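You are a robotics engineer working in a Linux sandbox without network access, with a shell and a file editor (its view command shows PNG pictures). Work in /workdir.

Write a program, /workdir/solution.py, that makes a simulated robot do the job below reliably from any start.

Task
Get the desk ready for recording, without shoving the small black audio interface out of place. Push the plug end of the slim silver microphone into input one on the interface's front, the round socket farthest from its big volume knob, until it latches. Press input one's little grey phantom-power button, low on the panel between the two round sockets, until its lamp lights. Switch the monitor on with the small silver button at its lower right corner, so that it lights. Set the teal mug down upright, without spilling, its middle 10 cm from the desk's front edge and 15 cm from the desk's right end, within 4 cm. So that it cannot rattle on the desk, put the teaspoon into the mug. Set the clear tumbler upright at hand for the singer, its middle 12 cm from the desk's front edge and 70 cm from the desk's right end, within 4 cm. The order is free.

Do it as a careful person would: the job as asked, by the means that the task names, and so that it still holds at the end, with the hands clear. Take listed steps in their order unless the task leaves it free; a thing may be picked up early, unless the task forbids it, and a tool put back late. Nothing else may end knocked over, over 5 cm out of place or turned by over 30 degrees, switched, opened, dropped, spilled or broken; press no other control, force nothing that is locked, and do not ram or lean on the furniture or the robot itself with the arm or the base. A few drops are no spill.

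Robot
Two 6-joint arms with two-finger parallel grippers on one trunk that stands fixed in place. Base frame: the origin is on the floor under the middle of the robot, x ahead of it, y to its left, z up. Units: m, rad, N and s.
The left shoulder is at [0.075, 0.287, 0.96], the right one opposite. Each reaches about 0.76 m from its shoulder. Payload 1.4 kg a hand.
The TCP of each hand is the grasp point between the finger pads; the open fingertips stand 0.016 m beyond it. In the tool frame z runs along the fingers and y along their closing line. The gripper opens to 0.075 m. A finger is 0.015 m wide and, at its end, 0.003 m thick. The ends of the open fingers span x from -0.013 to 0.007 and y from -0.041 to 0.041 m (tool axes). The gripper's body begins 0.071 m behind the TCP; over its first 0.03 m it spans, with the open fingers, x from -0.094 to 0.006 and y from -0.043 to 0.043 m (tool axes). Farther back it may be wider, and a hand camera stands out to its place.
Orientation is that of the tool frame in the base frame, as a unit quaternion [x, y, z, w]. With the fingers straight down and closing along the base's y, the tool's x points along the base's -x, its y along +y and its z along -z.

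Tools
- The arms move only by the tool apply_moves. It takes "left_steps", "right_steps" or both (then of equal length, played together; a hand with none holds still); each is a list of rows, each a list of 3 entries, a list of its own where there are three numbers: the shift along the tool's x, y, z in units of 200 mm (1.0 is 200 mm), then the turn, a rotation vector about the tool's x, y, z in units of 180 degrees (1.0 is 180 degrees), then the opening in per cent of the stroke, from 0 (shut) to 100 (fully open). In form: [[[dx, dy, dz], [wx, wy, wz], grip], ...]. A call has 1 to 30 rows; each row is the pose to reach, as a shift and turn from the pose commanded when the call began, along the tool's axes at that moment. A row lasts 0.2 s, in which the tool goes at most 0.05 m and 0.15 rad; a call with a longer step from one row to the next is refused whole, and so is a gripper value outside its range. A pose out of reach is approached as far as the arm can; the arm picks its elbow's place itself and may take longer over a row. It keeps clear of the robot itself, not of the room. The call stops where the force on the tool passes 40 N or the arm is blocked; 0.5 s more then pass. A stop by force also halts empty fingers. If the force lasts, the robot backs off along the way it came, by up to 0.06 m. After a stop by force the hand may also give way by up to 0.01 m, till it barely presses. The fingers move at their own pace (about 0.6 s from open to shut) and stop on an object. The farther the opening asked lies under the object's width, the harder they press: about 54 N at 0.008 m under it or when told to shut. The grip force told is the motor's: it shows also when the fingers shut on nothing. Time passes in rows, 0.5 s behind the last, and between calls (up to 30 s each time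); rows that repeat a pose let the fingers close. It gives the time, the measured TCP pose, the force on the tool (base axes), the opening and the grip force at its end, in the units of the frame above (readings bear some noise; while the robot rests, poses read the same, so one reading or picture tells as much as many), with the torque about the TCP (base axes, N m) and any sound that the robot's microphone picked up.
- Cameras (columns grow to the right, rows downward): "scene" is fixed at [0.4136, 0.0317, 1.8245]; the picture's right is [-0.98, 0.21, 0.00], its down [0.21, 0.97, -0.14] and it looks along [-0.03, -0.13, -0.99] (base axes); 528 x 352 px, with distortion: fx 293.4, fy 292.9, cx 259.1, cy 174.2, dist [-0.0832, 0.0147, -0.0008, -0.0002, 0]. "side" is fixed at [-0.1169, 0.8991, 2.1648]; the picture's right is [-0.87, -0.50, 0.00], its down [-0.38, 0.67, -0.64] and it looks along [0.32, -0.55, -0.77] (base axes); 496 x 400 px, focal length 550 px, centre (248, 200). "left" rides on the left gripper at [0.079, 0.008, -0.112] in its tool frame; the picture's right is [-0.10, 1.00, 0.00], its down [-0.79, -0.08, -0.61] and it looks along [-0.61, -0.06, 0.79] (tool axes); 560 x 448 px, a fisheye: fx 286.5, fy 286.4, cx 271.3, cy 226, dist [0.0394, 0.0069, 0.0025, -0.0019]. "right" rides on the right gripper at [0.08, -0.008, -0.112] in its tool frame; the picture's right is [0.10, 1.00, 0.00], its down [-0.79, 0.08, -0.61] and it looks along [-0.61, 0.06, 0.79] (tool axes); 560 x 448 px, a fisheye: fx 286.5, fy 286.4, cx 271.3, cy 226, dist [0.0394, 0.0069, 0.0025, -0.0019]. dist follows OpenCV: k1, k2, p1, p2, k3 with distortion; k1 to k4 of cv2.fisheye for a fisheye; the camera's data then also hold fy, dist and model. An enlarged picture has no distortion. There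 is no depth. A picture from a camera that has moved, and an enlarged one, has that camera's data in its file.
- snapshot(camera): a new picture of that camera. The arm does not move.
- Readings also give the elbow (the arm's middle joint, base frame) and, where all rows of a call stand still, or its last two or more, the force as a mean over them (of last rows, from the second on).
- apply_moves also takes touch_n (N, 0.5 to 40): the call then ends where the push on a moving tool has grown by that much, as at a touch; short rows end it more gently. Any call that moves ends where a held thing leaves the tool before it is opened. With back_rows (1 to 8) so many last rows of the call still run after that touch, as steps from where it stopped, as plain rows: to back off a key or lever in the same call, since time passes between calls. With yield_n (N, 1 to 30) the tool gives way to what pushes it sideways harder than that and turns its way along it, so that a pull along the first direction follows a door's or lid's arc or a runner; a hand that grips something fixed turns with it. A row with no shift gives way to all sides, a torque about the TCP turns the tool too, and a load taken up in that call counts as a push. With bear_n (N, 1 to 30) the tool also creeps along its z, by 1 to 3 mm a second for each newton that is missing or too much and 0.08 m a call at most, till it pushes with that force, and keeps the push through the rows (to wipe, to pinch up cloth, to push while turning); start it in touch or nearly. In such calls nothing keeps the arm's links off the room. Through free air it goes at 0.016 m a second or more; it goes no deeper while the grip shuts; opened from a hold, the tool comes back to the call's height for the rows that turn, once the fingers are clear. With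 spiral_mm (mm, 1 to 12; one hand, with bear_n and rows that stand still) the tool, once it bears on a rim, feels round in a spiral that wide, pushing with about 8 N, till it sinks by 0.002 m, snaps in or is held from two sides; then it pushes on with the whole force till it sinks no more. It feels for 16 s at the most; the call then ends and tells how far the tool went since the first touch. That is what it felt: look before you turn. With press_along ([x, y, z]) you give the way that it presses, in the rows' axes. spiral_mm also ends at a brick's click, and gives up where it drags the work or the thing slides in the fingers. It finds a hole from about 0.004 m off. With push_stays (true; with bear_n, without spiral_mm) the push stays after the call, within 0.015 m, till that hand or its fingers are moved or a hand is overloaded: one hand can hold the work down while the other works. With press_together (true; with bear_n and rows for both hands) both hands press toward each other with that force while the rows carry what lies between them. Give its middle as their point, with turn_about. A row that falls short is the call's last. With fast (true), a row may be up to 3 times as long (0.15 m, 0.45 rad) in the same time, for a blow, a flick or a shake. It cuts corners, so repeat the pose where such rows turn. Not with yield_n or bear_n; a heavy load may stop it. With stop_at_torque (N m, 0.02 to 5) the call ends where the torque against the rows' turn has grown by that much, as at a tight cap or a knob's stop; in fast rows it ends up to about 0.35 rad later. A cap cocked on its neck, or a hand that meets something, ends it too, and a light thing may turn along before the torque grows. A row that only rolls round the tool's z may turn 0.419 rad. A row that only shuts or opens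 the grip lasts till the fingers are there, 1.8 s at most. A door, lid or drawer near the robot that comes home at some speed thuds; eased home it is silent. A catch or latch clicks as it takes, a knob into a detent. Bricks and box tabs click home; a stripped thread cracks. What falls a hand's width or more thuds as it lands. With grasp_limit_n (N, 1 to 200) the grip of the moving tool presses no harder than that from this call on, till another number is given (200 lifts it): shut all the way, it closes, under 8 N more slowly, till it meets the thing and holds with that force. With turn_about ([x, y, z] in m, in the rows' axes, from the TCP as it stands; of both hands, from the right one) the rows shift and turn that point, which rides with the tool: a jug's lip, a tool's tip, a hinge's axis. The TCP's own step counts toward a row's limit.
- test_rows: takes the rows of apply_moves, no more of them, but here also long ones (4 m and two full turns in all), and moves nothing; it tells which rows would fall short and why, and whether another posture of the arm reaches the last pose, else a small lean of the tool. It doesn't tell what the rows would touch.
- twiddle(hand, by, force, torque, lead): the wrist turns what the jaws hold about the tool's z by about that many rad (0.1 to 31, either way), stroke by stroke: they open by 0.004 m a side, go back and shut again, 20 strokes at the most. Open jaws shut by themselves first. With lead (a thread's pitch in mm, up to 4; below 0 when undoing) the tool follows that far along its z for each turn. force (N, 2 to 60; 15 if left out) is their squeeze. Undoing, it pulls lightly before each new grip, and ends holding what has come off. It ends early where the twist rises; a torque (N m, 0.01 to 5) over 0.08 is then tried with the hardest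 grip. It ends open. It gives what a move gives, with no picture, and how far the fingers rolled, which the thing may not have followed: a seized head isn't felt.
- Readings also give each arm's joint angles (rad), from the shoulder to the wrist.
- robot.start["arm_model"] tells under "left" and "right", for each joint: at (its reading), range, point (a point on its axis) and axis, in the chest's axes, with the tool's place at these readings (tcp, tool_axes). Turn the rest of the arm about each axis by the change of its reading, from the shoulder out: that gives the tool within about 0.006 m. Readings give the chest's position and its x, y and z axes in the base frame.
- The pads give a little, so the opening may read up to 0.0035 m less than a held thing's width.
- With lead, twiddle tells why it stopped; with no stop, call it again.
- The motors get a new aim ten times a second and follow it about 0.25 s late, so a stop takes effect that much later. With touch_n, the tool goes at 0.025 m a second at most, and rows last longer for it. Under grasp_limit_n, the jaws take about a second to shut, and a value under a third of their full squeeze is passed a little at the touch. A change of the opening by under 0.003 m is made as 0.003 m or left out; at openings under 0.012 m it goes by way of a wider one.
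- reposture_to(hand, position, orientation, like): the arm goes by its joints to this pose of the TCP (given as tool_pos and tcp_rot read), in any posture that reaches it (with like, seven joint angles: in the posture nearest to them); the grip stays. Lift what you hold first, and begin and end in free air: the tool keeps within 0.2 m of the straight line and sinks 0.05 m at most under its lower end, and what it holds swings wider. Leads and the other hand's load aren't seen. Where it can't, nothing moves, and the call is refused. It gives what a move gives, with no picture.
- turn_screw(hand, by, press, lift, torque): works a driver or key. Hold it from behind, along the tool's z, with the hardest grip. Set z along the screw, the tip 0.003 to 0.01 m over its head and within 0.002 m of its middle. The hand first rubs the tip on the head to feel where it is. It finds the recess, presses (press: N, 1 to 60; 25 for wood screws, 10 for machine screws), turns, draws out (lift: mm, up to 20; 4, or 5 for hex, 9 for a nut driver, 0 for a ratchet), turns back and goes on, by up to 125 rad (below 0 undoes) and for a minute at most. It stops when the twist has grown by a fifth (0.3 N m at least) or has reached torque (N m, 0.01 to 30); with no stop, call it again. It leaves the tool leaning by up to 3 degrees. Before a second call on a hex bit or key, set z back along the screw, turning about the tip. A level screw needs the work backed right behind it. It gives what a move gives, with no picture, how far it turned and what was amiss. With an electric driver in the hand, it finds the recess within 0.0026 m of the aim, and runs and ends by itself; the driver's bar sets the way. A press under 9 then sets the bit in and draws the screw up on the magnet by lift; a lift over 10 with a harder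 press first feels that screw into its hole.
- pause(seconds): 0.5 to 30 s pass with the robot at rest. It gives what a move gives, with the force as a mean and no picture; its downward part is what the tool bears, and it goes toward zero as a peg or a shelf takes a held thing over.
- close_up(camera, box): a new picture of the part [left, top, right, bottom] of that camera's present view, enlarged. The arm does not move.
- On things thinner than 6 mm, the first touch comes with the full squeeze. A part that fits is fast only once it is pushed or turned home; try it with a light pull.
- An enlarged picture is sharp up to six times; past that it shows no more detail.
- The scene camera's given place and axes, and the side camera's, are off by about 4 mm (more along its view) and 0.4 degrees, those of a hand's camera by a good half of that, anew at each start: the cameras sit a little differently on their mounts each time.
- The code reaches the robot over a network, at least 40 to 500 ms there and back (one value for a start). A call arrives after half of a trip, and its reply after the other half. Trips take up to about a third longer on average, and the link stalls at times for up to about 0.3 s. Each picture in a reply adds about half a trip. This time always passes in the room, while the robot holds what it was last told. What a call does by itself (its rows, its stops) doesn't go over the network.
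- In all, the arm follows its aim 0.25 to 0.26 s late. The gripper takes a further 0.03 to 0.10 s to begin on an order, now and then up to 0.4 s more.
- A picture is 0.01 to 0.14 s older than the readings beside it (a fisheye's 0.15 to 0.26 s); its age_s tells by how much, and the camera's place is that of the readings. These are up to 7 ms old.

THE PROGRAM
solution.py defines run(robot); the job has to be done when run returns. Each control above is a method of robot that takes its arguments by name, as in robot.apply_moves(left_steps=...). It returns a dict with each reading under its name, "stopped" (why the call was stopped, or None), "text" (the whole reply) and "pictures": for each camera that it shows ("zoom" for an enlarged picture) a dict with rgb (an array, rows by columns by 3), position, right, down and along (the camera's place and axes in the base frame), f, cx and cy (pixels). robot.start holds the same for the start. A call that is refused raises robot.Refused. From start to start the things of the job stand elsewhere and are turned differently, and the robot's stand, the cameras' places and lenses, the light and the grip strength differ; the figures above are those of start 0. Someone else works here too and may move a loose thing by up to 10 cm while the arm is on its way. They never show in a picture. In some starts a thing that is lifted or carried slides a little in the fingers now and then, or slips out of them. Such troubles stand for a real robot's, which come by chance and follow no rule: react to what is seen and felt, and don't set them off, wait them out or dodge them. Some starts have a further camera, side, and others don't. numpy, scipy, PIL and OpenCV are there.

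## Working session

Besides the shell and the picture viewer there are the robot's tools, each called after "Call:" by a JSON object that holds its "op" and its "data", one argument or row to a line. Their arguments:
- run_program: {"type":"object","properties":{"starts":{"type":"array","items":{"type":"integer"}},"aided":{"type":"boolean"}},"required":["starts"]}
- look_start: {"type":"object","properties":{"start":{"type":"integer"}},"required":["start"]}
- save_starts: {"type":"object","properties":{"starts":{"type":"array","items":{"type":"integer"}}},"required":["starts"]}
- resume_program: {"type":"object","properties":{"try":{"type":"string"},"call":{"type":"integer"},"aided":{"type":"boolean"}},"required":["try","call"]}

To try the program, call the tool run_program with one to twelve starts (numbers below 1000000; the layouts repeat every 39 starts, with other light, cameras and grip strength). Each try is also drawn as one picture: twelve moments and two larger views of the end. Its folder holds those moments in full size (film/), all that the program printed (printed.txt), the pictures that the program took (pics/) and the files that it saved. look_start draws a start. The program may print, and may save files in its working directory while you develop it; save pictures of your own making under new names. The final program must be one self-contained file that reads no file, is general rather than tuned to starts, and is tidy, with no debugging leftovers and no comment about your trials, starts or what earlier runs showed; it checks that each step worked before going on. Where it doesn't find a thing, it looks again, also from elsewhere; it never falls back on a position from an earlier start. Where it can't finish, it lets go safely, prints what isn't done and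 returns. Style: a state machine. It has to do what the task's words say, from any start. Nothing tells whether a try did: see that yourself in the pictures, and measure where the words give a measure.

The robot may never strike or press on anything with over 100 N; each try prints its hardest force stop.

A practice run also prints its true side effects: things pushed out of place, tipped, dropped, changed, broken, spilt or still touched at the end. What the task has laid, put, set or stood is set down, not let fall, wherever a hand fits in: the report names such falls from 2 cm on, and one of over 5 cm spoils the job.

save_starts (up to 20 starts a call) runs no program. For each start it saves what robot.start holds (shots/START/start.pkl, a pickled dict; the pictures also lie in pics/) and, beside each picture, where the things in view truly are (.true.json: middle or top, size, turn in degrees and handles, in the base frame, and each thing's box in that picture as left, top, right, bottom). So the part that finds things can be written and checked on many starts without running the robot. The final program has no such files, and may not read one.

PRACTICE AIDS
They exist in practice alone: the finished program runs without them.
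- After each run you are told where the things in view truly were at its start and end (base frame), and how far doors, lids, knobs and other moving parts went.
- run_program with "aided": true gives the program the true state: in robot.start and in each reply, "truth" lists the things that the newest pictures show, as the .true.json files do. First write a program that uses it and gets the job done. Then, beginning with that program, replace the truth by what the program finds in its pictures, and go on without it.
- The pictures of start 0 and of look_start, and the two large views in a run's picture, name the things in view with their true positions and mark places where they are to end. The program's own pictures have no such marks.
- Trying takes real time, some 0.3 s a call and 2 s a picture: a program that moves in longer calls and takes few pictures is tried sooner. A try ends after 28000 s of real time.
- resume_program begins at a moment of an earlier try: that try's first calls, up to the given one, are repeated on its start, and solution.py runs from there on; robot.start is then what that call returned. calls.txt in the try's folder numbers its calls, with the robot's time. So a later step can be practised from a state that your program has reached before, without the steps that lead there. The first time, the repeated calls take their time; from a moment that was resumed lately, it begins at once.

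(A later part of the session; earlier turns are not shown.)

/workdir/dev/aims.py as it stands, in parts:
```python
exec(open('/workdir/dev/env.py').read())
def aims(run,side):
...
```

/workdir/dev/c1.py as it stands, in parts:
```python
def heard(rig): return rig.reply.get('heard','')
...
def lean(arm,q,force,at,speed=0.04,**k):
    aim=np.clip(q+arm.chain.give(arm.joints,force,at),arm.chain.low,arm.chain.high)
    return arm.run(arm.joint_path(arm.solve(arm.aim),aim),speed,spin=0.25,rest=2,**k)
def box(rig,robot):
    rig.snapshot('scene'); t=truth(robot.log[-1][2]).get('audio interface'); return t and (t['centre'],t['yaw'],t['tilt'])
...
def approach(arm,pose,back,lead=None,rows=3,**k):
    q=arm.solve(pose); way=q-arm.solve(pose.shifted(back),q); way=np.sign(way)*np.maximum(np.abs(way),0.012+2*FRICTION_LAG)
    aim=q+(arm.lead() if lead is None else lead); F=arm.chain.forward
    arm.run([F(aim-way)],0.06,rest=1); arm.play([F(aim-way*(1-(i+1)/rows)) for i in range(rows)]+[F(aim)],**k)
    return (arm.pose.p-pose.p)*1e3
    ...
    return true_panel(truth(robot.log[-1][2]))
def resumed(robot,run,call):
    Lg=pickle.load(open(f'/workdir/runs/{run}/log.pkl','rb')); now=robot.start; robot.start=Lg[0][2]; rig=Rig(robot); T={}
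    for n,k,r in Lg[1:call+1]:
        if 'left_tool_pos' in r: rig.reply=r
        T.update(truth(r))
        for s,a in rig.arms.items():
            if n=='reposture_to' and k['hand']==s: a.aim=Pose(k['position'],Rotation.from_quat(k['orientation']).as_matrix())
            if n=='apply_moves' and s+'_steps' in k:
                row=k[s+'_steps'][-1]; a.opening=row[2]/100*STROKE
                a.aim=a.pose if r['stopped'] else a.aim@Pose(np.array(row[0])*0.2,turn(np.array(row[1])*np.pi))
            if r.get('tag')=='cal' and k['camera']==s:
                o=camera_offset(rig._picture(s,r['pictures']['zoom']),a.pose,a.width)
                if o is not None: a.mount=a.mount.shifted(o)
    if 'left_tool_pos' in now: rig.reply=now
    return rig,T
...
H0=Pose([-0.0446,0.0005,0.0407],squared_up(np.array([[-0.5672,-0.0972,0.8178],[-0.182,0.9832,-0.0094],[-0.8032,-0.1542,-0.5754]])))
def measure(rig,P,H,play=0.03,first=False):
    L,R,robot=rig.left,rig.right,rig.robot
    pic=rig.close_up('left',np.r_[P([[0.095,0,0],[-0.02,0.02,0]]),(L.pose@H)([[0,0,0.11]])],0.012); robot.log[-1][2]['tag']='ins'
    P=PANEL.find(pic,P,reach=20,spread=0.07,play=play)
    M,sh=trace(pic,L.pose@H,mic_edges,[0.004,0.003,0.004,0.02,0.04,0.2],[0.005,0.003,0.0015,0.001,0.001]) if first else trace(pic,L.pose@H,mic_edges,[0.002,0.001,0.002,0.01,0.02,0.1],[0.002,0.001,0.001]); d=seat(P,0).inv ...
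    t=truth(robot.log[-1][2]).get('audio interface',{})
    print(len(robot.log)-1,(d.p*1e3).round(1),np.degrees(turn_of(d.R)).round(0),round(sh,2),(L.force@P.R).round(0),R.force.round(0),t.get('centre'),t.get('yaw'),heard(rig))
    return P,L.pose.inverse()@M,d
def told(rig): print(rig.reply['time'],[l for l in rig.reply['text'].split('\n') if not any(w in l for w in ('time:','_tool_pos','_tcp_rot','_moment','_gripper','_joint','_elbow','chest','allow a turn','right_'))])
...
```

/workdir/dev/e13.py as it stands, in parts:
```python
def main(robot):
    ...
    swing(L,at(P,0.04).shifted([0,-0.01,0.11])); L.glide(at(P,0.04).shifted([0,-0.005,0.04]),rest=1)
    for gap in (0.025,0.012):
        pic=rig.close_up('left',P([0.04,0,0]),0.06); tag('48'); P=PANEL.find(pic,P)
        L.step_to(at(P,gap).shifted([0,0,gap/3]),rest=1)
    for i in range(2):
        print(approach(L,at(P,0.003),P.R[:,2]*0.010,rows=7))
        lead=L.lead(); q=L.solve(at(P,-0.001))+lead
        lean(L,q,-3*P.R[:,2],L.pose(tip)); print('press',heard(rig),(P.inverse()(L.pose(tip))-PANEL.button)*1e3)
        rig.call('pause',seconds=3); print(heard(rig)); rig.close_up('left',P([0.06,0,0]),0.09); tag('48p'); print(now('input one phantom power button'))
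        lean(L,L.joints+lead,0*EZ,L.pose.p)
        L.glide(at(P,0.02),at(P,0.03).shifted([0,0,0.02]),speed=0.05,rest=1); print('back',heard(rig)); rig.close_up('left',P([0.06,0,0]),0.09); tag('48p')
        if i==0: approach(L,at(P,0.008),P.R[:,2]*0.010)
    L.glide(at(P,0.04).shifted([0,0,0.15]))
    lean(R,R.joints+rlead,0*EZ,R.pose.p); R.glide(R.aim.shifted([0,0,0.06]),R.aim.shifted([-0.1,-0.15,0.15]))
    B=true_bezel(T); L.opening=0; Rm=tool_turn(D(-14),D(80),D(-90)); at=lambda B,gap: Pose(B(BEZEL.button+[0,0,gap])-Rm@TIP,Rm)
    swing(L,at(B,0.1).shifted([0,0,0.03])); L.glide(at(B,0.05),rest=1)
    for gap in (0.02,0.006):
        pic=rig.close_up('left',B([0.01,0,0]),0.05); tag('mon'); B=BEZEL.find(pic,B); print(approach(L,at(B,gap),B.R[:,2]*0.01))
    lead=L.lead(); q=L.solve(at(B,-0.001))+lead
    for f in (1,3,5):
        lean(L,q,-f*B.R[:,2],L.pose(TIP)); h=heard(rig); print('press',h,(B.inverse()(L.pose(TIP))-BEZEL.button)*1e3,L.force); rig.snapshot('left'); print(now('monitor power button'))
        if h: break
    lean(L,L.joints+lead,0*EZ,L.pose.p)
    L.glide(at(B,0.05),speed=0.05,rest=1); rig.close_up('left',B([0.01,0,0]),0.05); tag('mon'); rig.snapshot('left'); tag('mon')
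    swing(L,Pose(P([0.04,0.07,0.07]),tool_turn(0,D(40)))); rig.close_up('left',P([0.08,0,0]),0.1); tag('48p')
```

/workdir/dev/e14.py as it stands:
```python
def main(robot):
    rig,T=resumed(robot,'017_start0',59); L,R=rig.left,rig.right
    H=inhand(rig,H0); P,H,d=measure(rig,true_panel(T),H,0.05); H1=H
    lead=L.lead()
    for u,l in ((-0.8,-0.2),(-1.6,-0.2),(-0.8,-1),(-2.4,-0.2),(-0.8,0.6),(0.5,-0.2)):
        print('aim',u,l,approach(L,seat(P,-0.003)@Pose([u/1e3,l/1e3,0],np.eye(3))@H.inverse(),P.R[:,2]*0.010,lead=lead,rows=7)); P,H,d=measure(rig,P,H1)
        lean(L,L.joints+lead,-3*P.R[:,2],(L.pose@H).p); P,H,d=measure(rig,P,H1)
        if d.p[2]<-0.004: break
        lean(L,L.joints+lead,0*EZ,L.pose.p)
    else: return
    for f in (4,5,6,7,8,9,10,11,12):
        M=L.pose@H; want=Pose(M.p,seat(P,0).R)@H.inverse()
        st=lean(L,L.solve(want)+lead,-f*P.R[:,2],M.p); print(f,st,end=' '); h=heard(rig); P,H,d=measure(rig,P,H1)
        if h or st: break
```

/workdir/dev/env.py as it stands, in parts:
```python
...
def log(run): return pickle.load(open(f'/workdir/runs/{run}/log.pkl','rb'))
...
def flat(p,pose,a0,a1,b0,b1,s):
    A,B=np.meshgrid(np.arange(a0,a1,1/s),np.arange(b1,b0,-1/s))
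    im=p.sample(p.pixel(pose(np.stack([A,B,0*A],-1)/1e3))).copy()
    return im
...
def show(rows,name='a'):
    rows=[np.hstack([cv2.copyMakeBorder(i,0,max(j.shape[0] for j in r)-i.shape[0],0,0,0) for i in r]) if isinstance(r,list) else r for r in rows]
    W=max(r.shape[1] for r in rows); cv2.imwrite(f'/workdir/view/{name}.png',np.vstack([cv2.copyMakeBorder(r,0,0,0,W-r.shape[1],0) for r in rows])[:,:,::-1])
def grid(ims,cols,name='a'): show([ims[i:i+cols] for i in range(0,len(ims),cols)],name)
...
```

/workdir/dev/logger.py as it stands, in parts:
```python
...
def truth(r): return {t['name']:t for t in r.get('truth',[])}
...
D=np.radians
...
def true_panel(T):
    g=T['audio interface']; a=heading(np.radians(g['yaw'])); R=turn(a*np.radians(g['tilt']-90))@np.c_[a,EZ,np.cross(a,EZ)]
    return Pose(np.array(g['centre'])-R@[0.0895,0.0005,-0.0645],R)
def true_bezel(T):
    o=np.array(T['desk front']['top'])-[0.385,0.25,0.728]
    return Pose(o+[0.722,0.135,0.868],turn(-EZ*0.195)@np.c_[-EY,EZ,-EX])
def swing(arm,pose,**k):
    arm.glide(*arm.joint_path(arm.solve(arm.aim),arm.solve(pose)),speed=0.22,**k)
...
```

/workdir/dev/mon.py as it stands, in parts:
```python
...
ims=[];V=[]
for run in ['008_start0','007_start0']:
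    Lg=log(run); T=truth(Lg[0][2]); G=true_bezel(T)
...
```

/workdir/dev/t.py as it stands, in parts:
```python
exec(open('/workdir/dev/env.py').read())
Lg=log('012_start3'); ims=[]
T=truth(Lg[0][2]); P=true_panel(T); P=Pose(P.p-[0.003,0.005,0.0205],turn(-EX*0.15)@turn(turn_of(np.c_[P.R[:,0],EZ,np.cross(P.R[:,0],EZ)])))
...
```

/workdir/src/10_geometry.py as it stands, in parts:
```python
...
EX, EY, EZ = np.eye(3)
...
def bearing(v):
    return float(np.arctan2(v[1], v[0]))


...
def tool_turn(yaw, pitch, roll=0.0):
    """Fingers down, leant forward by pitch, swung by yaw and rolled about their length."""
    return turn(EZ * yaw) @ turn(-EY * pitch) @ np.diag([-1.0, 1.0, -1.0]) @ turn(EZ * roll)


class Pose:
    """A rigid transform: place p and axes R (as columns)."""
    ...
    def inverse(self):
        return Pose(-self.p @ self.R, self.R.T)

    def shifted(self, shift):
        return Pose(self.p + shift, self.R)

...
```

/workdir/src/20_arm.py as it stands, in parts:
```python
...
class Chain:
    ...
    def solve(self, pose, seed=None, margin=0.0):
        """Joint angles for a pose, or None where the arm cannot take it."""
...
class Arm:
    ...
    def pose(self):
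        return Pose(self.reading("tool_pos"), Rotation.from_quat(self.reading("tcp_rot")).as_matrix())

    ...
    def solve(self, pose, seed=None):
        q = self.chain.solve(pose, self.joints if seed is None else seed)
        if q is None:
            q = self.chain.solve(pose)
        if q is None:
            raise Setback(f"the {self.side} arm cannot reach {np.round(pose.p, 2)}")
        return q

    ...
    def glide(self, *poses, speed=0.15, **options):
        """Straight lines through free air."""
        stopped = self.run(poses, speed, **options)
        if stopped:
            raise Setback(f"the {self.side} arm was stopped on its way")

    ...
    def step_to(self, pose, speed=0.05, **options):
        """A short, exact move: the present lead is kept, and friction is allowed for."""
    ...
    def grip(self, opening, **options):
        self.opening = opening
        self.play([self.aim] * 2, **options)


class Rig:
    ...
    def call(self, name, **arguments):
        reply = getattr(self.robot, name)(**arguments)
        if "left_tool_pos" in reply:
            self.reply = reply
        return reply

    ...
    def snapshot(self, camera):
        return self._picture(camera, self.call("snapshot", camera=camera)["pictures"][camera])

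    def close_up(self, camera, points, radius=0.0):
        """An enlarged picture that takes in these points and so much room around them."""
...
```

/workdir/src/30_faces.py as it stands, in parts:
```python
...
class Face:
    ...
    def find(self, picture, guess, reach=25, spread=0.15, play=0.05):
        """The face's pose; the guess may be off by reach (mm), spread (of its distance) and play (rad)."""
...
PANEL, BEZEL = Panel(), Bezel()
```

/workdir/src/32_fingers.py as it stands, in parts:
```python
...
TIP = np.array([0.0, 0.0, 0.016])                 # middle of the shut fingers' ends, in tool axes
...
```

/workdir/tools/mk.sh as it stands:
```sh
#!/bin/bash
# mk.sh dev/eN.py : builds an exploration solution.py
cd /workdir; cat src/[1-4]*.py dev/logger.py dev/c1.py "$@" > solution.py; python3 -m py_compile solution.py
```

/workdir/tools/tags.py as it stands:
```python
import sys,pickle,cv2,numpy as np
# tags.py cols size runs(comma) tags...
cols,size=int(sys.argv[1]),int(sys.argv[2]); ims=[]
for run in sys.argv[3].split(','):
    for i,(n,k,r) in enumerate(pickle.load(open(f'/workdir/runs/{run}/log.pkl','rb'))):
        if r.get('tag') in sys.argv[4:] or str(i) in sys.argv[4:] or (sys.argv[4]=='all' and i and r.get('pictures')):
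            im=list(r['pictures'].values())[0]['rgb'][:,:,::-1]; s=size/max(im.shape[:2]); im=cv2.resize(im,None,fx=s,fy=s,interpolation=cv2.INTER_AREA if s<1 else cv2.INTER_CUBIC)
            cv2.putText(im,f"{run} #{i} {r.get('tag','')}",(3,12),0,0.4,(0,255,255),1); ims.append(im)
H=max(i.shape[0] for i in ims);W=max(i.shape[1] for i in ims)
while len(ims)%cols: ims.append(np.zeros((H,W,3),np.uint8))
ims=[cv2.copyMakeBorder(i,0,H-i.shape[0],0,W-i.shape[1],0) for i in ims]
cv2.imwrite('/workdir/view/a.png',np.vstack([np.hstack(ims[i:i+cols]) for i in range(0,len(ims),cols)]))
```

```bash
cd /workdir && tail -3 runs/019_start0/calls.txt && python3 - <<'E'
import re
s=open('dev/c1.py').read()
s=s.replace("def resumed(robot,run,call):\n    Lg=pickle.load(open(f'/workdir/runs/{run}/log.pkl','rb')); now","def resumed(robot,*parts):\n    Lg=[]\n    for run,call in zip(parts[::2],parts[1::2]): Lg+=pickle.load(open(f'/workdir/runs/{run}/log.pkl','rb'))[1 if Lg else 0:call+1]\n    call=len(Lg); now")
open('dev/c1.py','w').write(s)
E
cat > dev/e15.py <<'E'
def main(robot):
    rig,T=resumed(robot,'017_start0',59,'019_start0',11); L,R=rig.left,rig.right
    def tag(t): robot.log[-1][2]['tag']=t
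    def now(n): return truth(robot.log[-1][2]).get(n,{}).get('now')
    P,H,d=measure(rig,true_panel(T),H0@Pose([0,0,0.0015],np.eye(3)),0.05)
    lead=np.zeros(6); rlead=np.zeros(6)
    lean(L,L.joints+lead,0*EZ,L.pose.p); P,H,d=measure(rig,P,H)
    lean(L,L.joints+lead,4*P.R[:,2],(L.pose@H).p); P,H,d=measure(rig,P,H)
    lean(L,L.joints+lead,0*EZ,L.pose.p); L.grip(0.04); L.glide(L.aim.shifted([-0.01,0,0.035]),speed=0.05,rest=1); rig.close_up('left',P([0.03,0,0.02]),0.07); tag('end')
    L.glide(L.aim.shifted([-0.02,0,0.09]))
    lean(R,R.joints+rlead,0*EZ,R.pose.p); R.glide(R.aim.shifted([0,0,0.06]),R.aim.shifted([-0.15,-0.25,0.2])); print(box(rig,robot))
    L.opening=0.055; tip=np.array([0,-0.055/2-0.0015,0.016])
    Rm=tool_turn(bearing(-P.R[:,2])-D(5),D(65),D(90))
    at=lambda P,gap: Pose(P(PANEL.button+[0.001,0,gap])-Rm@tip,Rm)
    swing(L,at(P,0.04).shifted([0,-0.01,0.11])); L.glide(at(P,0.04).shifted([0,-0.005,0.04]),rest=1); told(rig)
    for gap in (0.025,0.012):
        pic=rig.close_up('left',P([0.04,0,0]),0.06); tag('48'); P=PANEL.find(pic,P)
        L.step_to(at(P,gap).shifted([0,0,gap/3]),rest=1)
    for i in range(2):
        print(approach(L,at(P,0.003),P.R[:,2]*0.010,rows=7))
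        lead=L.lead(); q=L.solve(at(P,-0.001))+lead
        lean(L,q,-2.5*P.R[:,2],L.pose(tip)); print('press',heard(rig),(P.inverse()(L.pose(tip))-PANEL.button)*1e3)
        rig.call('pause',seconds=3); print(heard(rig)); rig.close_up('left',P([0.06,0,0]),0.09); tag('48p'); print(now('input one phantom power button'),box(rig,robot))
        lean(L,L.joints+lead,0*EZ,L.pose.p)
        L.glide(at(P,0.02),at(P,0.03).shifted([0,0,0.02]),speed=0.05,rest=1); print('back',heard(rig)); rig.close_up('left',P([0.06,0,0]),0.09); tag('48p')
        if i==0: approach(L,at(P,0.008),P.R[:,2]*0.010)
    L.glide(at(P,0.04).shifted([0,0,0.15]))
    B=true_bezel(T); L.opening=0; Rm=tool_turn(D(-14),D(80),D(-90)); at=lambda B,gap: Pose(B(BEZEL.button+[0,0,gap])-Rm@TIP,Rm)
    swing(L,at(B,0.1).shifted([0,0,0.03])); L.glide(at(B,0.05),rest=1)
    for gap in (0.02,0.006):
        pic=rig.close_up('left',B([0.01,0,0]),0.05); tag('mon'); B=BEZEL.find(pic,B); print(approach(L,at(B,gap),B.R[:,2]*0.01))
    lead=L.lead(); q=L.solve(at(B,-0.001))+lead
    for f in (1,3,5):
        lean(L,q,-f*B.R[:,2],L.pose(TIP)); h=heard(rig); print('press',h,(B.inverse()(L.pose(TIP))-BEZEL.button)*1e3,L.force); rig.snapshot('left'); print(now('monitor power button'))
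        if h: break
    lean(L,L.joints+lead,0*EZ,L.pose.p)
    L.glide(at(B,0.05),speed=0.05,rest=1); rig.close_up('left',B([0.01,0,0]),0.05); tag('mon'); rig.snapshot('left'); tag('mon')
    swing(L,Pose(P([0.04,0.08,0.07]),tool_turn(0,D(40)))); rig.close_up('left',P([0.08,0,0]),0.1); tag('48p')
E
tools/mk.sh dev/e15.py
```

```text
68 104.0 s close_up
69 105.9 s apply_moves
70 106.1 s close_up
```

Call:
{"op": "resume_program", "data": {
  "try": "019_start0",
  "call": 70,
  "aided": true
}}

```text
start 0: the program ran to its end; ended at 202 s after 57 calls; force stops 0; side effects: none; picture: runs/020_start0/film.png
truly, at the start (base frame, m): audio interface middle [0.555, -0.057, 0.761], turned -84.0 degrees; mug middle [0.394, -0.339, 0.775], turned 103.0 degrees; desk front top [0.385, 0.25, 0.728], turned -90.0 degrees; teaspoon middle [0.336, -0.147, 0.735], turned 14.0 degrees; tumbler middle [0.449, 0.307, 0.774], turned -91.0 degrees; condenser microphone middle [0.332, 0.2, 0.738], turned -90.0 degrees; input one gain knob middle [0.48, 0.003, 0.78], turned to 0.0 degrees (shut 0.0, open 270.0); input two gain knob middle [0.484, -0.04, 0.781], turned to 0.0 degrees (shut 0.0, open 270.0); monitor mix knob middle [0.487, -0.059, 0.78], turned to 135.0 degrees (shut 0.0, open 270.0); main volume knob middle [0.492, -0.129, 0.776], turned to 45.0 degrees (shut 0.0, open 270.0); memory card middle [0.546, 0.182, 0.729], turned -78.0 degrees; headphone volume knob middle [0.497, -0.158, 0.783], turned to 0.0 degrees (shut 0.0, open 270.0); headphone plug middle [0.502, -0.158, 0.755], turned -84.0 degrees
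truly, at the end (base frame, m): audio interface middle [0.555, -0.041, 0.751], turned -93.0 degrees; input one phantom power button middle [0.492, 0.029, 0.741], slid to -0.0 (shut 0.0, open 0.002); monitor power button middle [0.721, 0.135, 0.868], slid to -0.0 (shut 0.0, open 0.002); mug middle [0.394, -0.339, 0.775], turned 103.0 degrees; desk front top [0.385, 0.25, 0.728], turned -90.0 degrees; teaspoon middle [0.336, -0.147, 0.735], turned 14.0 degrees; tumbler middle [0.449, 0.307, 0.774], turned -91.0 degrees; condenser microphone middle [0.425, 0.053, 0.751], turned -93.0 degrees; input two release tab middle [0.487, 0.008, 0.767], turned to -0.0 degrees (shut 0.0, open 30.0); input two gain knob middle [0.485, -0.013, 0.759], turned to 0.0 degrees (shut 0.0, open 270.0); input one gain knob middle [0.487, 0.03, 0.759], turned to 0.0 degrees (shut 0.0, open 270.0); input one release tab middle [0.489, 0.051, 0.766], turned to -0.0 degrees (shut 0.0, open 30.0); monitor mix knob middle [0.484, -0.032, 0.759], turned to 135.0 degrees (shut 0.0, open 270.0); input two phantom power button middle [0.49, -0.014, 0.742], slid to -0.0 (shut 0.0, open 0.002); main volume knob middle [0.48, -0.103, 0.754], turned to 45.0 degrees (shut 0.0, open 270.0); headphone volume knob middle [0.479, -0.132, 0.761], turned to 0.0 degrees (shut 0.0, open 270.0)
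truly, parts that move: input one gain knob turns from 0 (shut) to 270 (open) degrees: 0 at the start, 0 to 0 on the way, 0 at the end; input two gain knob turns from 0 (shut) to 270 (open) degrees: 0 at the start, 0 to 0 on the way, 0 at the end; monitor mix knob turns from 0 (shut) to 270 (open) degrees: 135 at the start, 135 to 135 on the way, 135 at the end; main volume knob turns from 0 (shut) to 270 (open) degrees: 45 at the start, 45 to 45 on the way, 45 at the end; headphone volume knob turns from 0 (shut) to 270 (open) degrees: 0 at the start, 0 to 0 on the way, 0 at the end; input one phantom power button slides from 0 (shut) to 2 (open) mm: -0 at the start, -0 to 1.5 on the way, -0 at the end; input two release tab turns from 0 (shut) to 30 (open) degrees: -0 at the start, -0 to -0 on the way, -0 at the end; input one release tab turns from 0 (shut) to 30 (open) degrees: -0 at the start, -0 to -0 on the way, -0 at the end
1 [ -0.3  -0.1 -13. ] [ 0. -0.  0.] 0.88 [-3. -1.  9.] [-0. -0. 18.] [0.554, -0.041, 0.751] -91.0 
3 [ -0.3  -0.1 -13. ] [ 0. -0.  1.] 0.89 [ 0.  0. -1.] [-1. -1. 18.] [0.554, -0.041, 0.751] -91.0 
5 [ -0.3  -0.1 -13.1] [ 0. -0.  0.] 0.89 [-1.  1. -2.] [-1. -1. 19.] [0.554, -0.041, 0.751] -91.0 
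([0.553, -0.041, 0.751], -91.0, 90)
136.6 ['left_wrist_force: [-0.2, -0.1, 2.9]']
[-1.3794 -0.6026 -0.0255]
press click, click [ 0.4935  2.5732 -2.7823]

0.0015 ([0.554, -0.041, 0.751], -92.0, 90)
back 
[-0.3794  0.7974  0.6745]
press click, click [ 1.5864  4.4996 -5.2258]

-0.0 ([0.555, -0.041, 0.751], -93.0, 90)
back 
[ 2.1566  2.4745 -1.6774]
[0.44   0.3601 0.6683]
press click [-0.4068  3.2989 -1.2035] [-6.52  1.08  2.38]
0.0013
```

```bash
cd /workdir && python3 tools/tags.py 4 380 020_start0 end 48 48p mon
```

```text
Traceback (most recent call last):
  File "/workdir/tools/tags.py", line 7, in <module>
    im=list(r['pictures'].values())[0]['rgb'][:,:,::-1]; s=size/max(im.shape[:2]); im=cv2.resize(im,None,fx=s,fy=s,interpolation=cv2.INTER_AREA if s<1 else cv2.INTER_CUBIC)
       ~~~~~~~~~~~~~~~~~~~~~~~~~~~~^^^
IndexError: list index out of range
```

View /workdir/view/a.png

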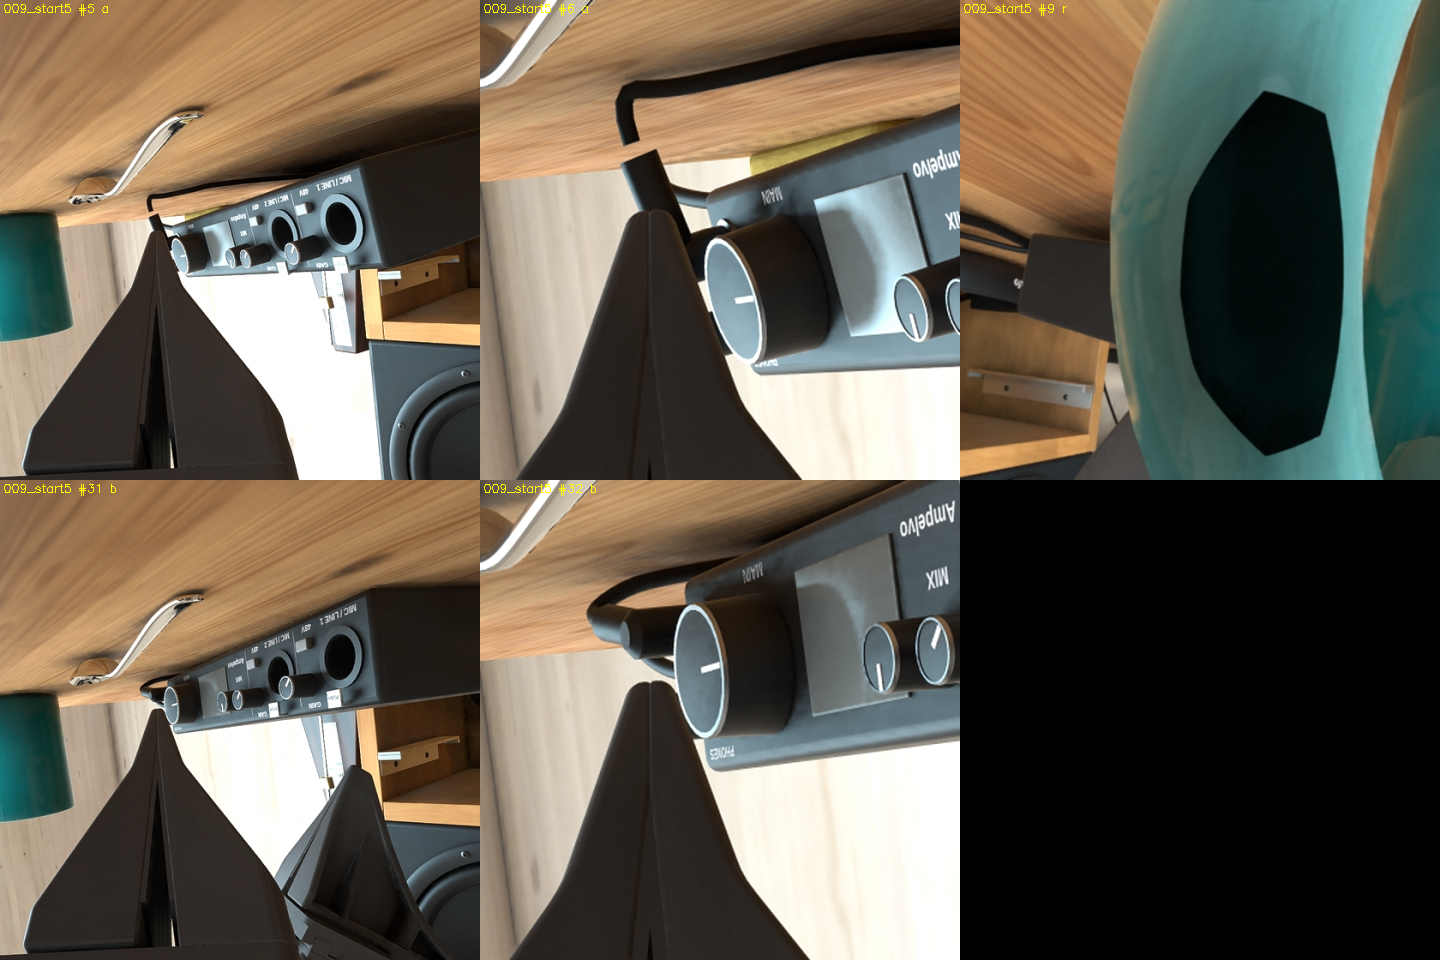

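```bash
cd /workdir && sed -i "s/if r.get('tag') in sys.argv\[4:\] or str(i) in sys.argv\[4:\] or (sys.argv\[4\]=='all' and i and r.get('pictures')):/if r.get('pictures') and (r.get('tag') in sys.argv[4:] or str(i) in sys.argv[4:]):/" tools/tags.py && python3 tools/tags.py 4 360 020_start0 end 48 48p mon
```

```text
(no output)
```

View /workdir/view/a.png

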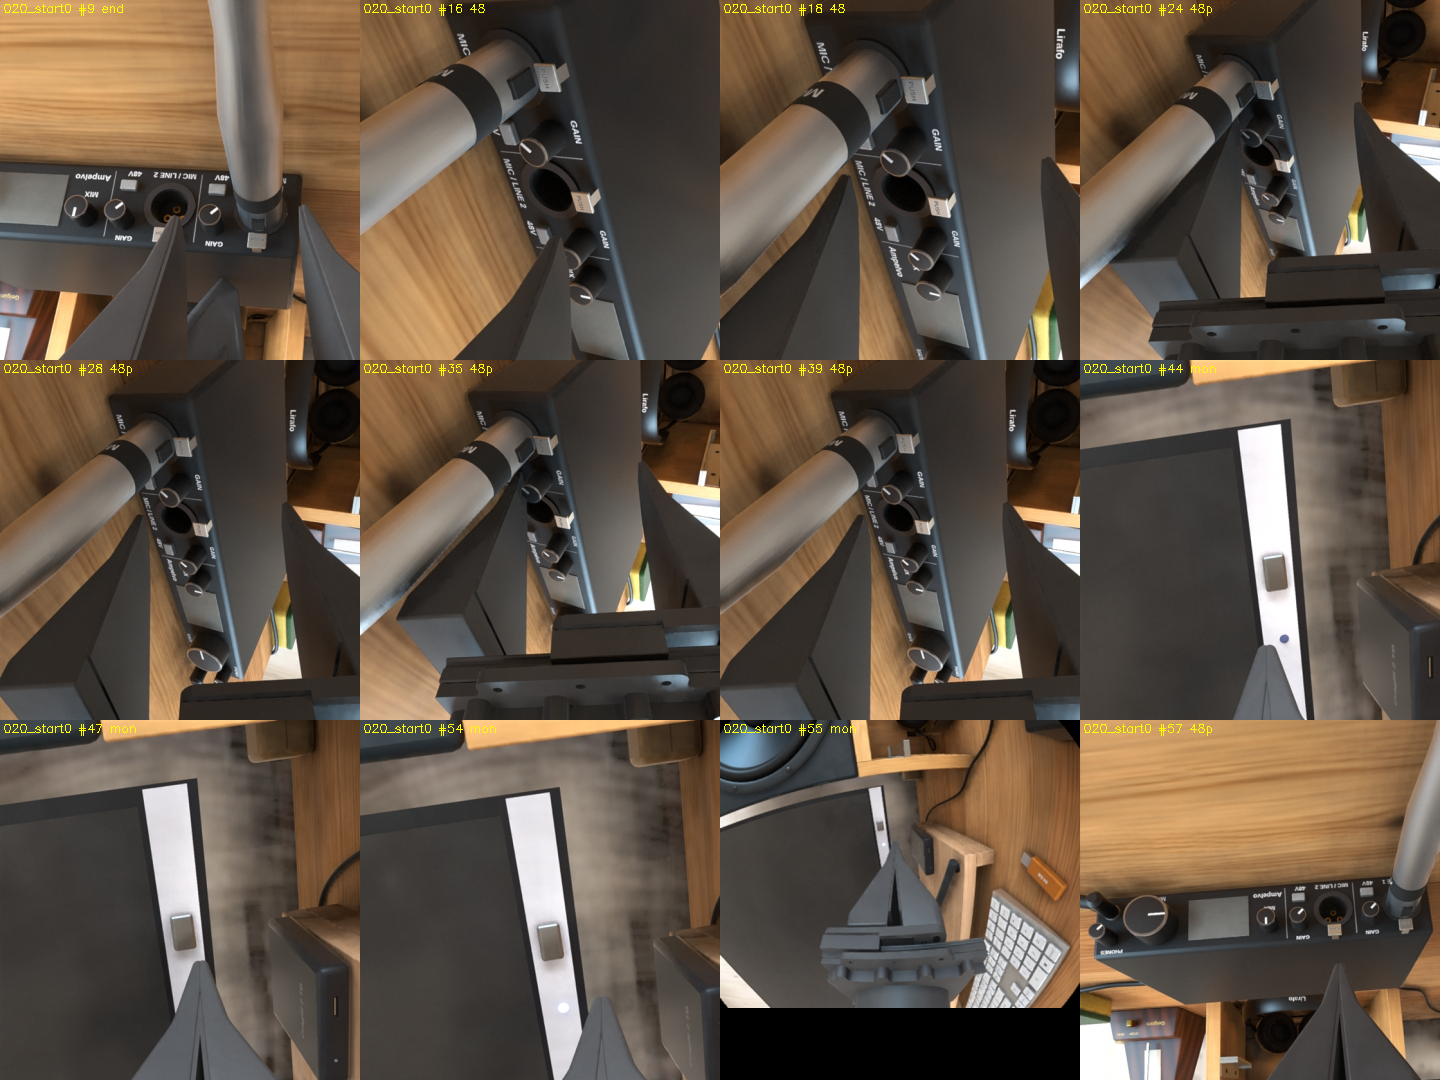

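```bash
cd /workdir
python3 - <<'E'
exec(open('dev/env.py').read())
L=log('020_start0'); names=set()
for i,(n,k,r) in enumerate(L):
    for t in r.get('truth',[]): names.add(t['name'])
print(names)
for i in (24,28,57): print(truth(L[i][2]).get('input one phantom power button'))
print(truth(L[54][2]).get('monitor power button'))
rows=[]
for run,idx in (('012_start3',None),('020_start0',(9,28,57))):
    L=log(run); idx=idx or [i for i,(n,k,r) in enumerate(L) if r.get('tag') in('48','48p')][1:]
    for i in idx:
        p=pic(L[i][2]); P=PANEL.find(p,true_panel(truth(L[i][2])),reach=30,play=0.15)
        im=flat(p,P,-20,200,-24,26,6); cv2.putText(im,f'{run} {i}',(1000,20),0,0.6,(255,255,0)); rows.append(im[:,:]) 
show([[cv2.resize(r,None,fx=0.8,fy=0.8,interpolation=cv2.INTER_AREA)] for r in rows])
E
```

```text
{'audio interface', 'memory card', 'keypad point key', 'usb stick', 'sleep key', 'keypad minus key', 'mug', 'headphone volume knob', 'input one phantom power button', 'input two phantom power button', 'keypad star key', 'clear key', 'desk front', 'input two release tab', 'louder key', 'headphone plug', 'input one gain knob', 'monitor mix knob', 'teaspoon', 'enter key', 'quieter key', 'input one release tab', 'condenser microphone', 'input two gain knob', 'keypad three key', 'keypad equals key', 'tumbler', 'keypad nine key', 'keypad six key', 'main volume knob', 'monitor power button', 'keypad plus key'}
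{'name': 'input one phantom power button', 'centre': [0.492, 0.028, 0.741], 'handles': [[0.49, 0.028, 0.741]], 'moves': 'slides', 'axis': [1.0, -0.03, 0.0], 'now': 0.0015, 'shut_open': [0.0, 0.002]}
{'name': 'input one phantom power button', 'centre': [0.49, 0.028, 0.741], 'handles': [[0.489, 0.028, 0.741]], 'moves': 'slides', 'axis': [1.0, -0.04, 0.0], 'now': -0.0, 'shut_open': [0.0, 0.002]}
{'name': 'input one phantom power button', 'centre': [0.492, 0.029, 0.741], 'handles': [[0.49, 0.029, 0.741]], 'moves': 'slides', 'axis': [1.0, -0.04, 0.0], 'now': -0.0, 'shut_open': [0.0, 0.002]}
{'name': 'monitor power button', 'centre': [0.721, 0.135, 0.868], 'handles': [[0.72, 0.135, 0.868]], 'moves': 'slides', 'axis': [1.0, 0.0, 0.0], 'now': -0.0, 'shut_open': [0.0, 0.002]}
```

View /workdir/view/a.png

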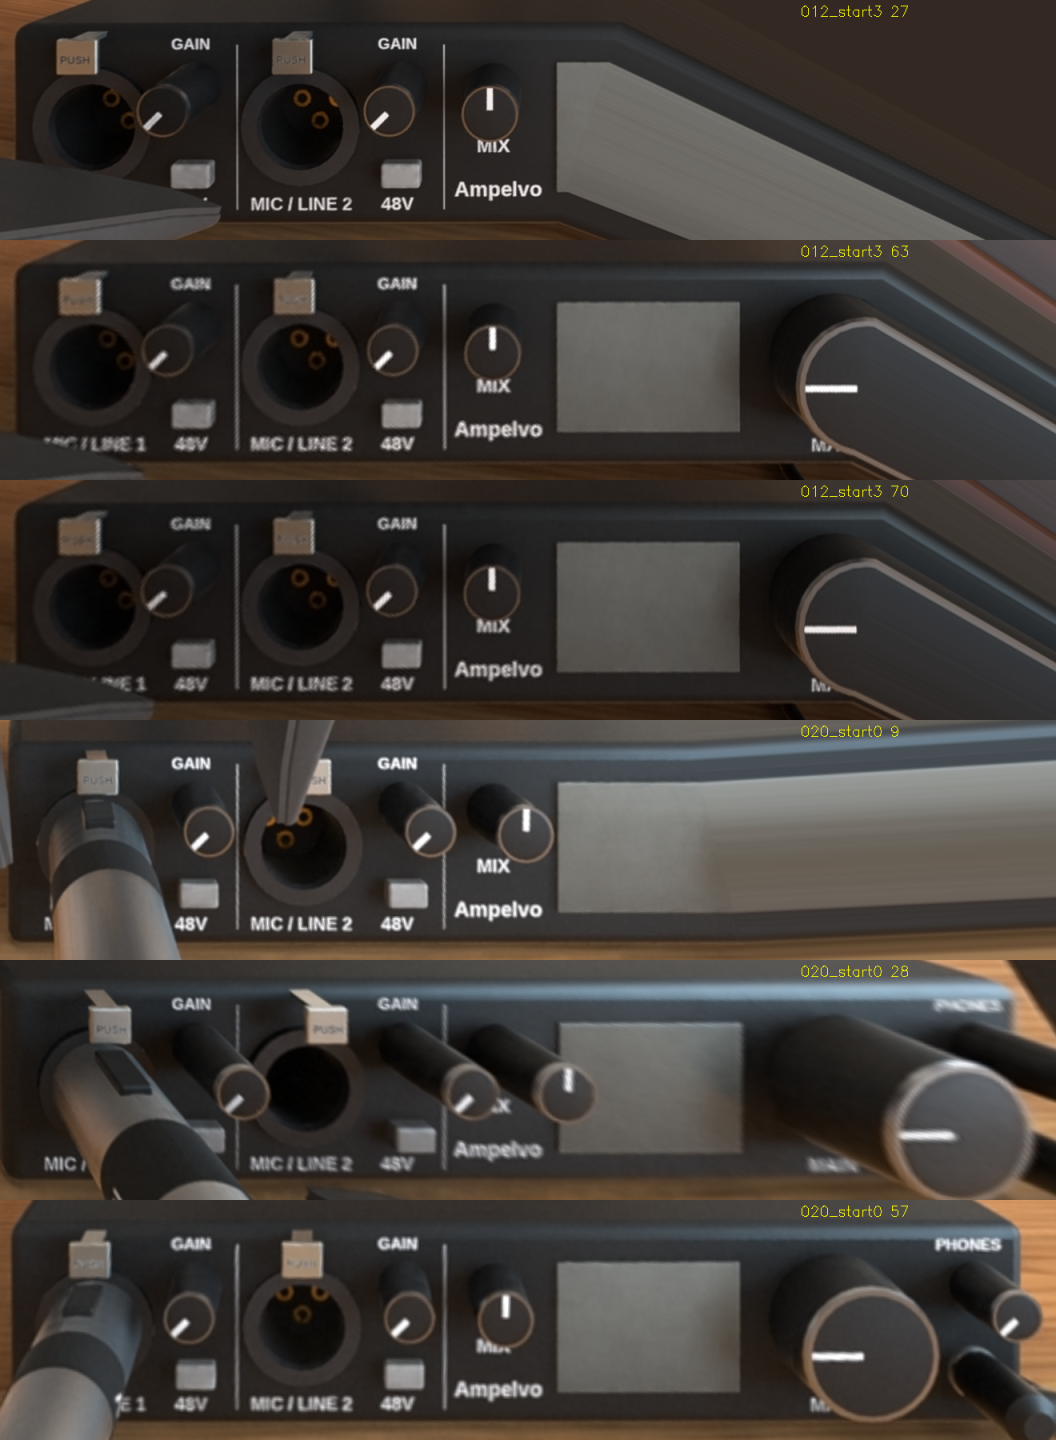

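```bash
cd /workdir && sed -n 86,90p runs/020_start0/calls.txt && cat > dev/e15.py <<'E'
def main(robot):
    rig,T=resumed(robot,'017_start0',59,'019_start0',11,'020_start0',19); L,R=rig.left,rig.right
    def tag(t): robot.log[-1][2]['tag']=t
    def now(n): return truth(robot.log[-1][2]).get(n,{}).get('now')
    P=true_panel(T); pic=rig.close_up('left',P([0.04,0,0]),0.06); P=PANEL.find(pic,P)
    tip=np.array([0,-0.055/2-0.0015,0.016])
    Rm=tool_turn(bearing(-P.R[:,2])-D(5),D(65),D(90))
    at=lambda P,gap: Pose(P(PANEL.button+[0.001,-0.001,gap])-Rm@tip,Rm)
    def clicks(): return sum(r.get('heard','').count('click') for n,k,r in robot.log[1:])
    for i in range(3):
        print(approach(L,at(P,0.001),P.R[:,2]*0.010,rows=7),heard(rig))
        lead=L.lead(); q=L.solve(at(P,-0.001))+lead; c=clicks()
        for f in (0,0.5,1,1.5,2,2.5,3,3.5):
            lean(L,q,-f*P.R[:,2],L.pose(tip),speed=0.01); h=heard(rig); rig.snapshot('left'); print(f,h,((P.inverse()(L.pose(tip))-PANEL.button)*1e3).round(1),now('input one phantom power button'))
            if h: break
        lean(L,L.joints+lead,0*EZ,L.pose.p); print(heard(rig))
        L.glide(at(P,0.02),speed=0.05,rest=1); print('back',heard(rig),clicks()); pic=rig.close_up('left',P([0.04,0,0]),0.06); tag('48p'); P=PANEL.find(pic,P)
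        if clicks()%2: break
    L.glide(at(P,0.04).shifted([0,0,0.15])); L.opening=0.075
    for a,n,pitch in ((0.06,0.07,25),(0.06,0.06,40)):
        swing(L,Pose(P([a,0.08,n]),tool_turn(0,D(pitch)))); L.glide(Pose(P([a,0.02,n]),tool_turn(0,D(pitch))),rest=1); rig.close_up('left',P([0.08,0,0]),0.1); tag('48p'); rig.close_up('left',P([0.025,0,0]),0.03); tag('48p')
    L.glide(L.aim.shifted([-0.1,0.1,0.15])); rig.close_up('scene',P([0.08,0,-0.04]),0.15); tag('48p')
E
tools/mk.sh dev/e15.py
```

```text
86 136.8 s close_up
87 139.5 s apply_moves
88 139.8 s close_up
89 141.5 s apply_moves
90 142.7 s apply_moves
```

Call:
{"op": "resume_program", "data": {
  "try": "020_start0",
  "call": 89,
  "aided": true
}}

```text
start 0: the program ran to its end; ended at 179 s after 28 calls; force stops 0; side effects: none; picture: runs/021_start0/film.png
truly, at the start (base frame, m): audio interface middle [0.555, -0.057, 0.761], turned -84.0 degrees; mug middle [0.394, -0.339, 0.775], turned 103.0 degrees; desk front top [0.385, 0.25, 0.728], turned -90.0 degrees; teaspoon middle [0.336, -0.147, 0.735], turned 14.0 degrees; tumbler middle [0.449, 0.307, 0.774], turned -91.0 degrees; condenser microphone middle [0.332, 0.2, 0.738], turned -90.0 degrees; input one gain knob middle [0.48, 0.003, 0.78], turned to 0.0 degrees (shut 0.0, open 270.0); input two gain knob middle [0.484, -0.04, 0.781], turned to 0.0 degrees (shut 0.0, open 270.0); monitor mix knob middle [0.487, -0.059, 0.78], turned to 135.0 degrees (shut 0.0, open 270.0); main volume knob middle [0.492, -0.129, 0.776], turned to 45.0 degrees (shut 0.0, open 270.0); memory card middle [0.546, 0.182, 0.729], turned -78.0 degrees; headphone volume knob middle [0.497, -0.158, 0.783], turned to 0.0 degrees (shut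 0.0, open 270.0); headphone plug middle [0.502, -0.158, 0.755], turned -84.0 degrees
truly, at the end (base frame, m): audio interface middle [0.554, -0.041, 0.751], turned -92.0 degrees; monitor power button middle [0.721, 0.135, 0.868], slid to -0.0 (shut 0.0, open 0.002); mug middle [0.394, -0.339, 0.775], turned 103.0 degrees; desk front top [0.385, 0.25, 0.728], turned -90.0 degrees; teaspoon middle [0.336, -0.147, 0.735], turned 14.0 degrees; tumbler middle [0.449, 0.307, 0.774], turned -91.0 degrees; condenser microphone middle [0.423, 0.051, 0.751], turned -92.0 degrees; input one release tab middle [0.486, 0.049, 0.766], turned to -0.0 degrees (shut 0.0, open 30.0); input one gain knob middle [0.485, 0.028, 0.759], turned to 0.0 degrees (shut 0.0, open 270.0); input two release tab middle [0.485, 0.006, 0.767], turned to -0.0 degrees (shut 0.0, open 30.0); input two gain knob middle [0.483, -0.015, 0.759], turned to 0.0 degrees (shut 0.0, open 270.0); monitor mix knob middle [0.483, -0.034, 0.759], turned to 135.0 degrees (shut 0.0, open 270.0); input two phantom power button middle [0.488, -0.015, 0.742], slid to -0.0 (shut 0.0, open 0.002); headphone volume knob middle [0.48, -0.134, 0.761], turned to 0.0 degrees (shut 0.0, open 270.0); headphone plug middle [0.49, -0.144, 0.742], turned -94.0 degrees; main volume knob middle [0.48, -0.105, 0.754], turned to 45.0 degrees (shut 0.0, open 270.0)
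truly, parts that move: input one gain knob turns from 0 (shut) to 270 (open) degrees: 0 at the start, 0 to 0 on the way, 0 at the end; input two gain knob turns from 0 (shut) to 270 (open) degrees: 0 at the start, 0 to 0 on the way, 0 at the end; monitor mix knob turns from 0 (shut) to 270 (open) degrees: 135 at the start, 135 to 135 on the way, 135 at the end; main volume knob turns from 0 (shut) to 270 (open) degrees: 45 at the start, 45 to 45 on the way, 45 at the end; headphone volume knob turns from 0 (shut) to 270 (open) degrees: 0 at the start, 0 to 0 on the way, 0 at the end; input one phantom power button slides from 0 (shut) to 2 (open) mm: -0 at the start, -0 to 1.5 on the way, -0 at the end; input one release tab turns from 0 (shut) to 30 (open) degrees: -0 at the start, -0 to -0 on the way, -0 at the end; input two release tab turns from 0 (shut) to 30 (open) degrees: -0 at the start, -0 to -0 on the way, -0 at the end
[-0.5391 -0.0555 -0.3037] 
0  [ 0.7 -1.3  0.4] 0.0003
0.5 click [ 1.  -1.4 -0.7] 0.0012
click
back  2
[-2.8611  0.0287  8.3959] 
0 click [ 1.9  2.5 -2.9] 0.0015

back  3
```

```bash
cd /workdir && python3 - <<'E'
exec(open('dev/env.py').read())
L=log('021_start0'); rows=[]
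print([(i,r.get('heard')) for i,(n,k,r) in enumerate(L) if r.get('heard')])
ims=[cv2.resize(pic(r).rgb,None,fx=.65,fy=.65,interpolation=cv2.INTER_AREA) for n,k,r in L if r.get('tag')=='48p']
grid(ims,4)
E
```

```text
[(6, 'click'), (8, 'click'), (13, 'click')]
```

View /workdir/view/a.png

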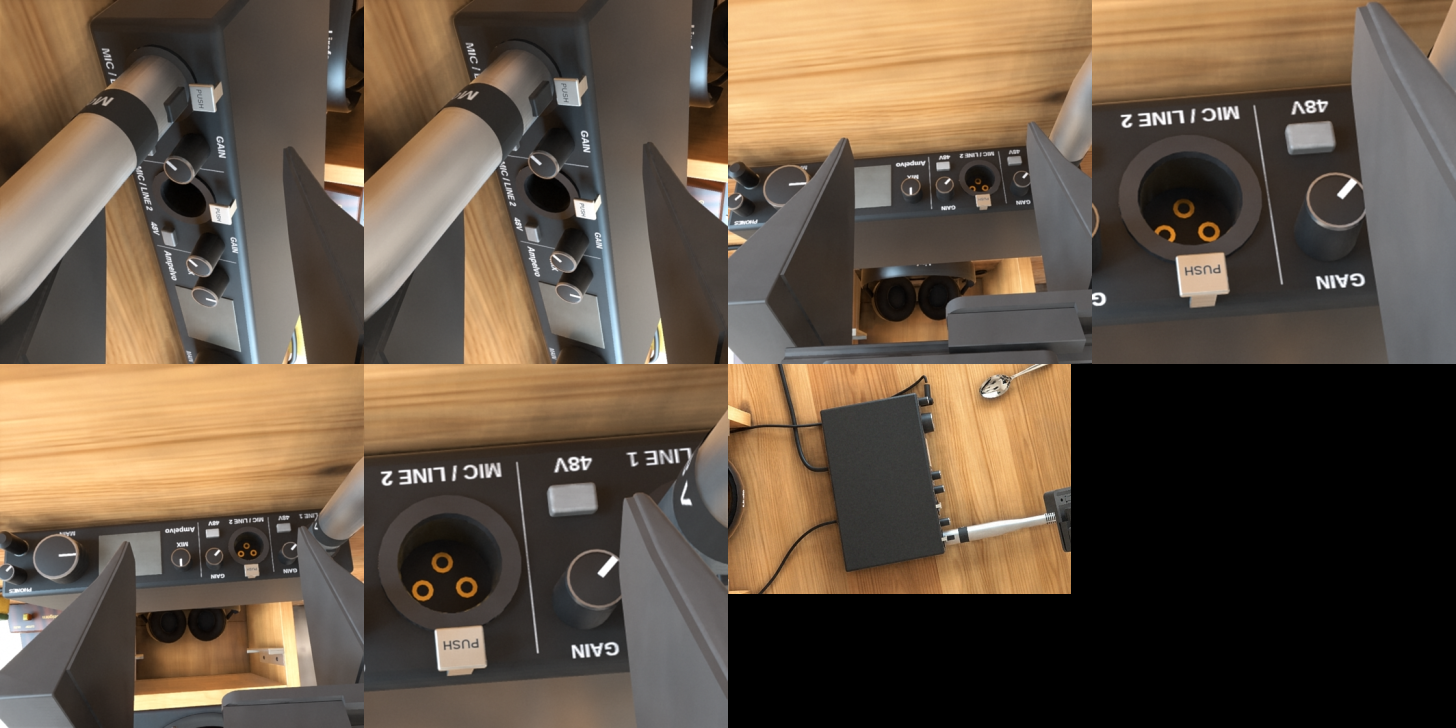

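```bash
cd /workdir && python3 - <<'E'
exec(open('dev/env.py').read())
for run in ('008_start0','010_start0','011_start3','012_start3','020_start0'):
    print(run,[(i,r.get('heard')) for i,(n,k,r) in enumerate(log(run)) if r.get('heard')])
def fl(run,i):
    L=log(run); p=pic(L[i][2]); P=PANEL.find(p,true_panel(truth(L[i][2])),reach=30,play=0.15); return flat(p,P,-20,150,-24,26,6).astype(np.float32)
a,b=fl('012_start3',63),fl('012_start3',70); a*=b.mean((0,1))/a.mean((0,1))
d=np.clip(128+6*cv2.GaussianBlur(a-b,(0,0),2),0,255)
g=lambda x:(255*(np.clip(x,0,255)/255)**0.45).astype(np.uint8)
show([g(a),d.astype(np.uint8),g(fl('021_start0',24 if log('021_start0')[24][2].get('tag') else 25))])
E
```

```text
008_start0 [(30, 'click')]
010_start0 [(23, 'click')]
011_start3 []
012_start3 [(61, 'click'), (68, 'click')]
020_start0 [(22, 'click, click'), (33, 'click, click'), (50, 'click')]
```

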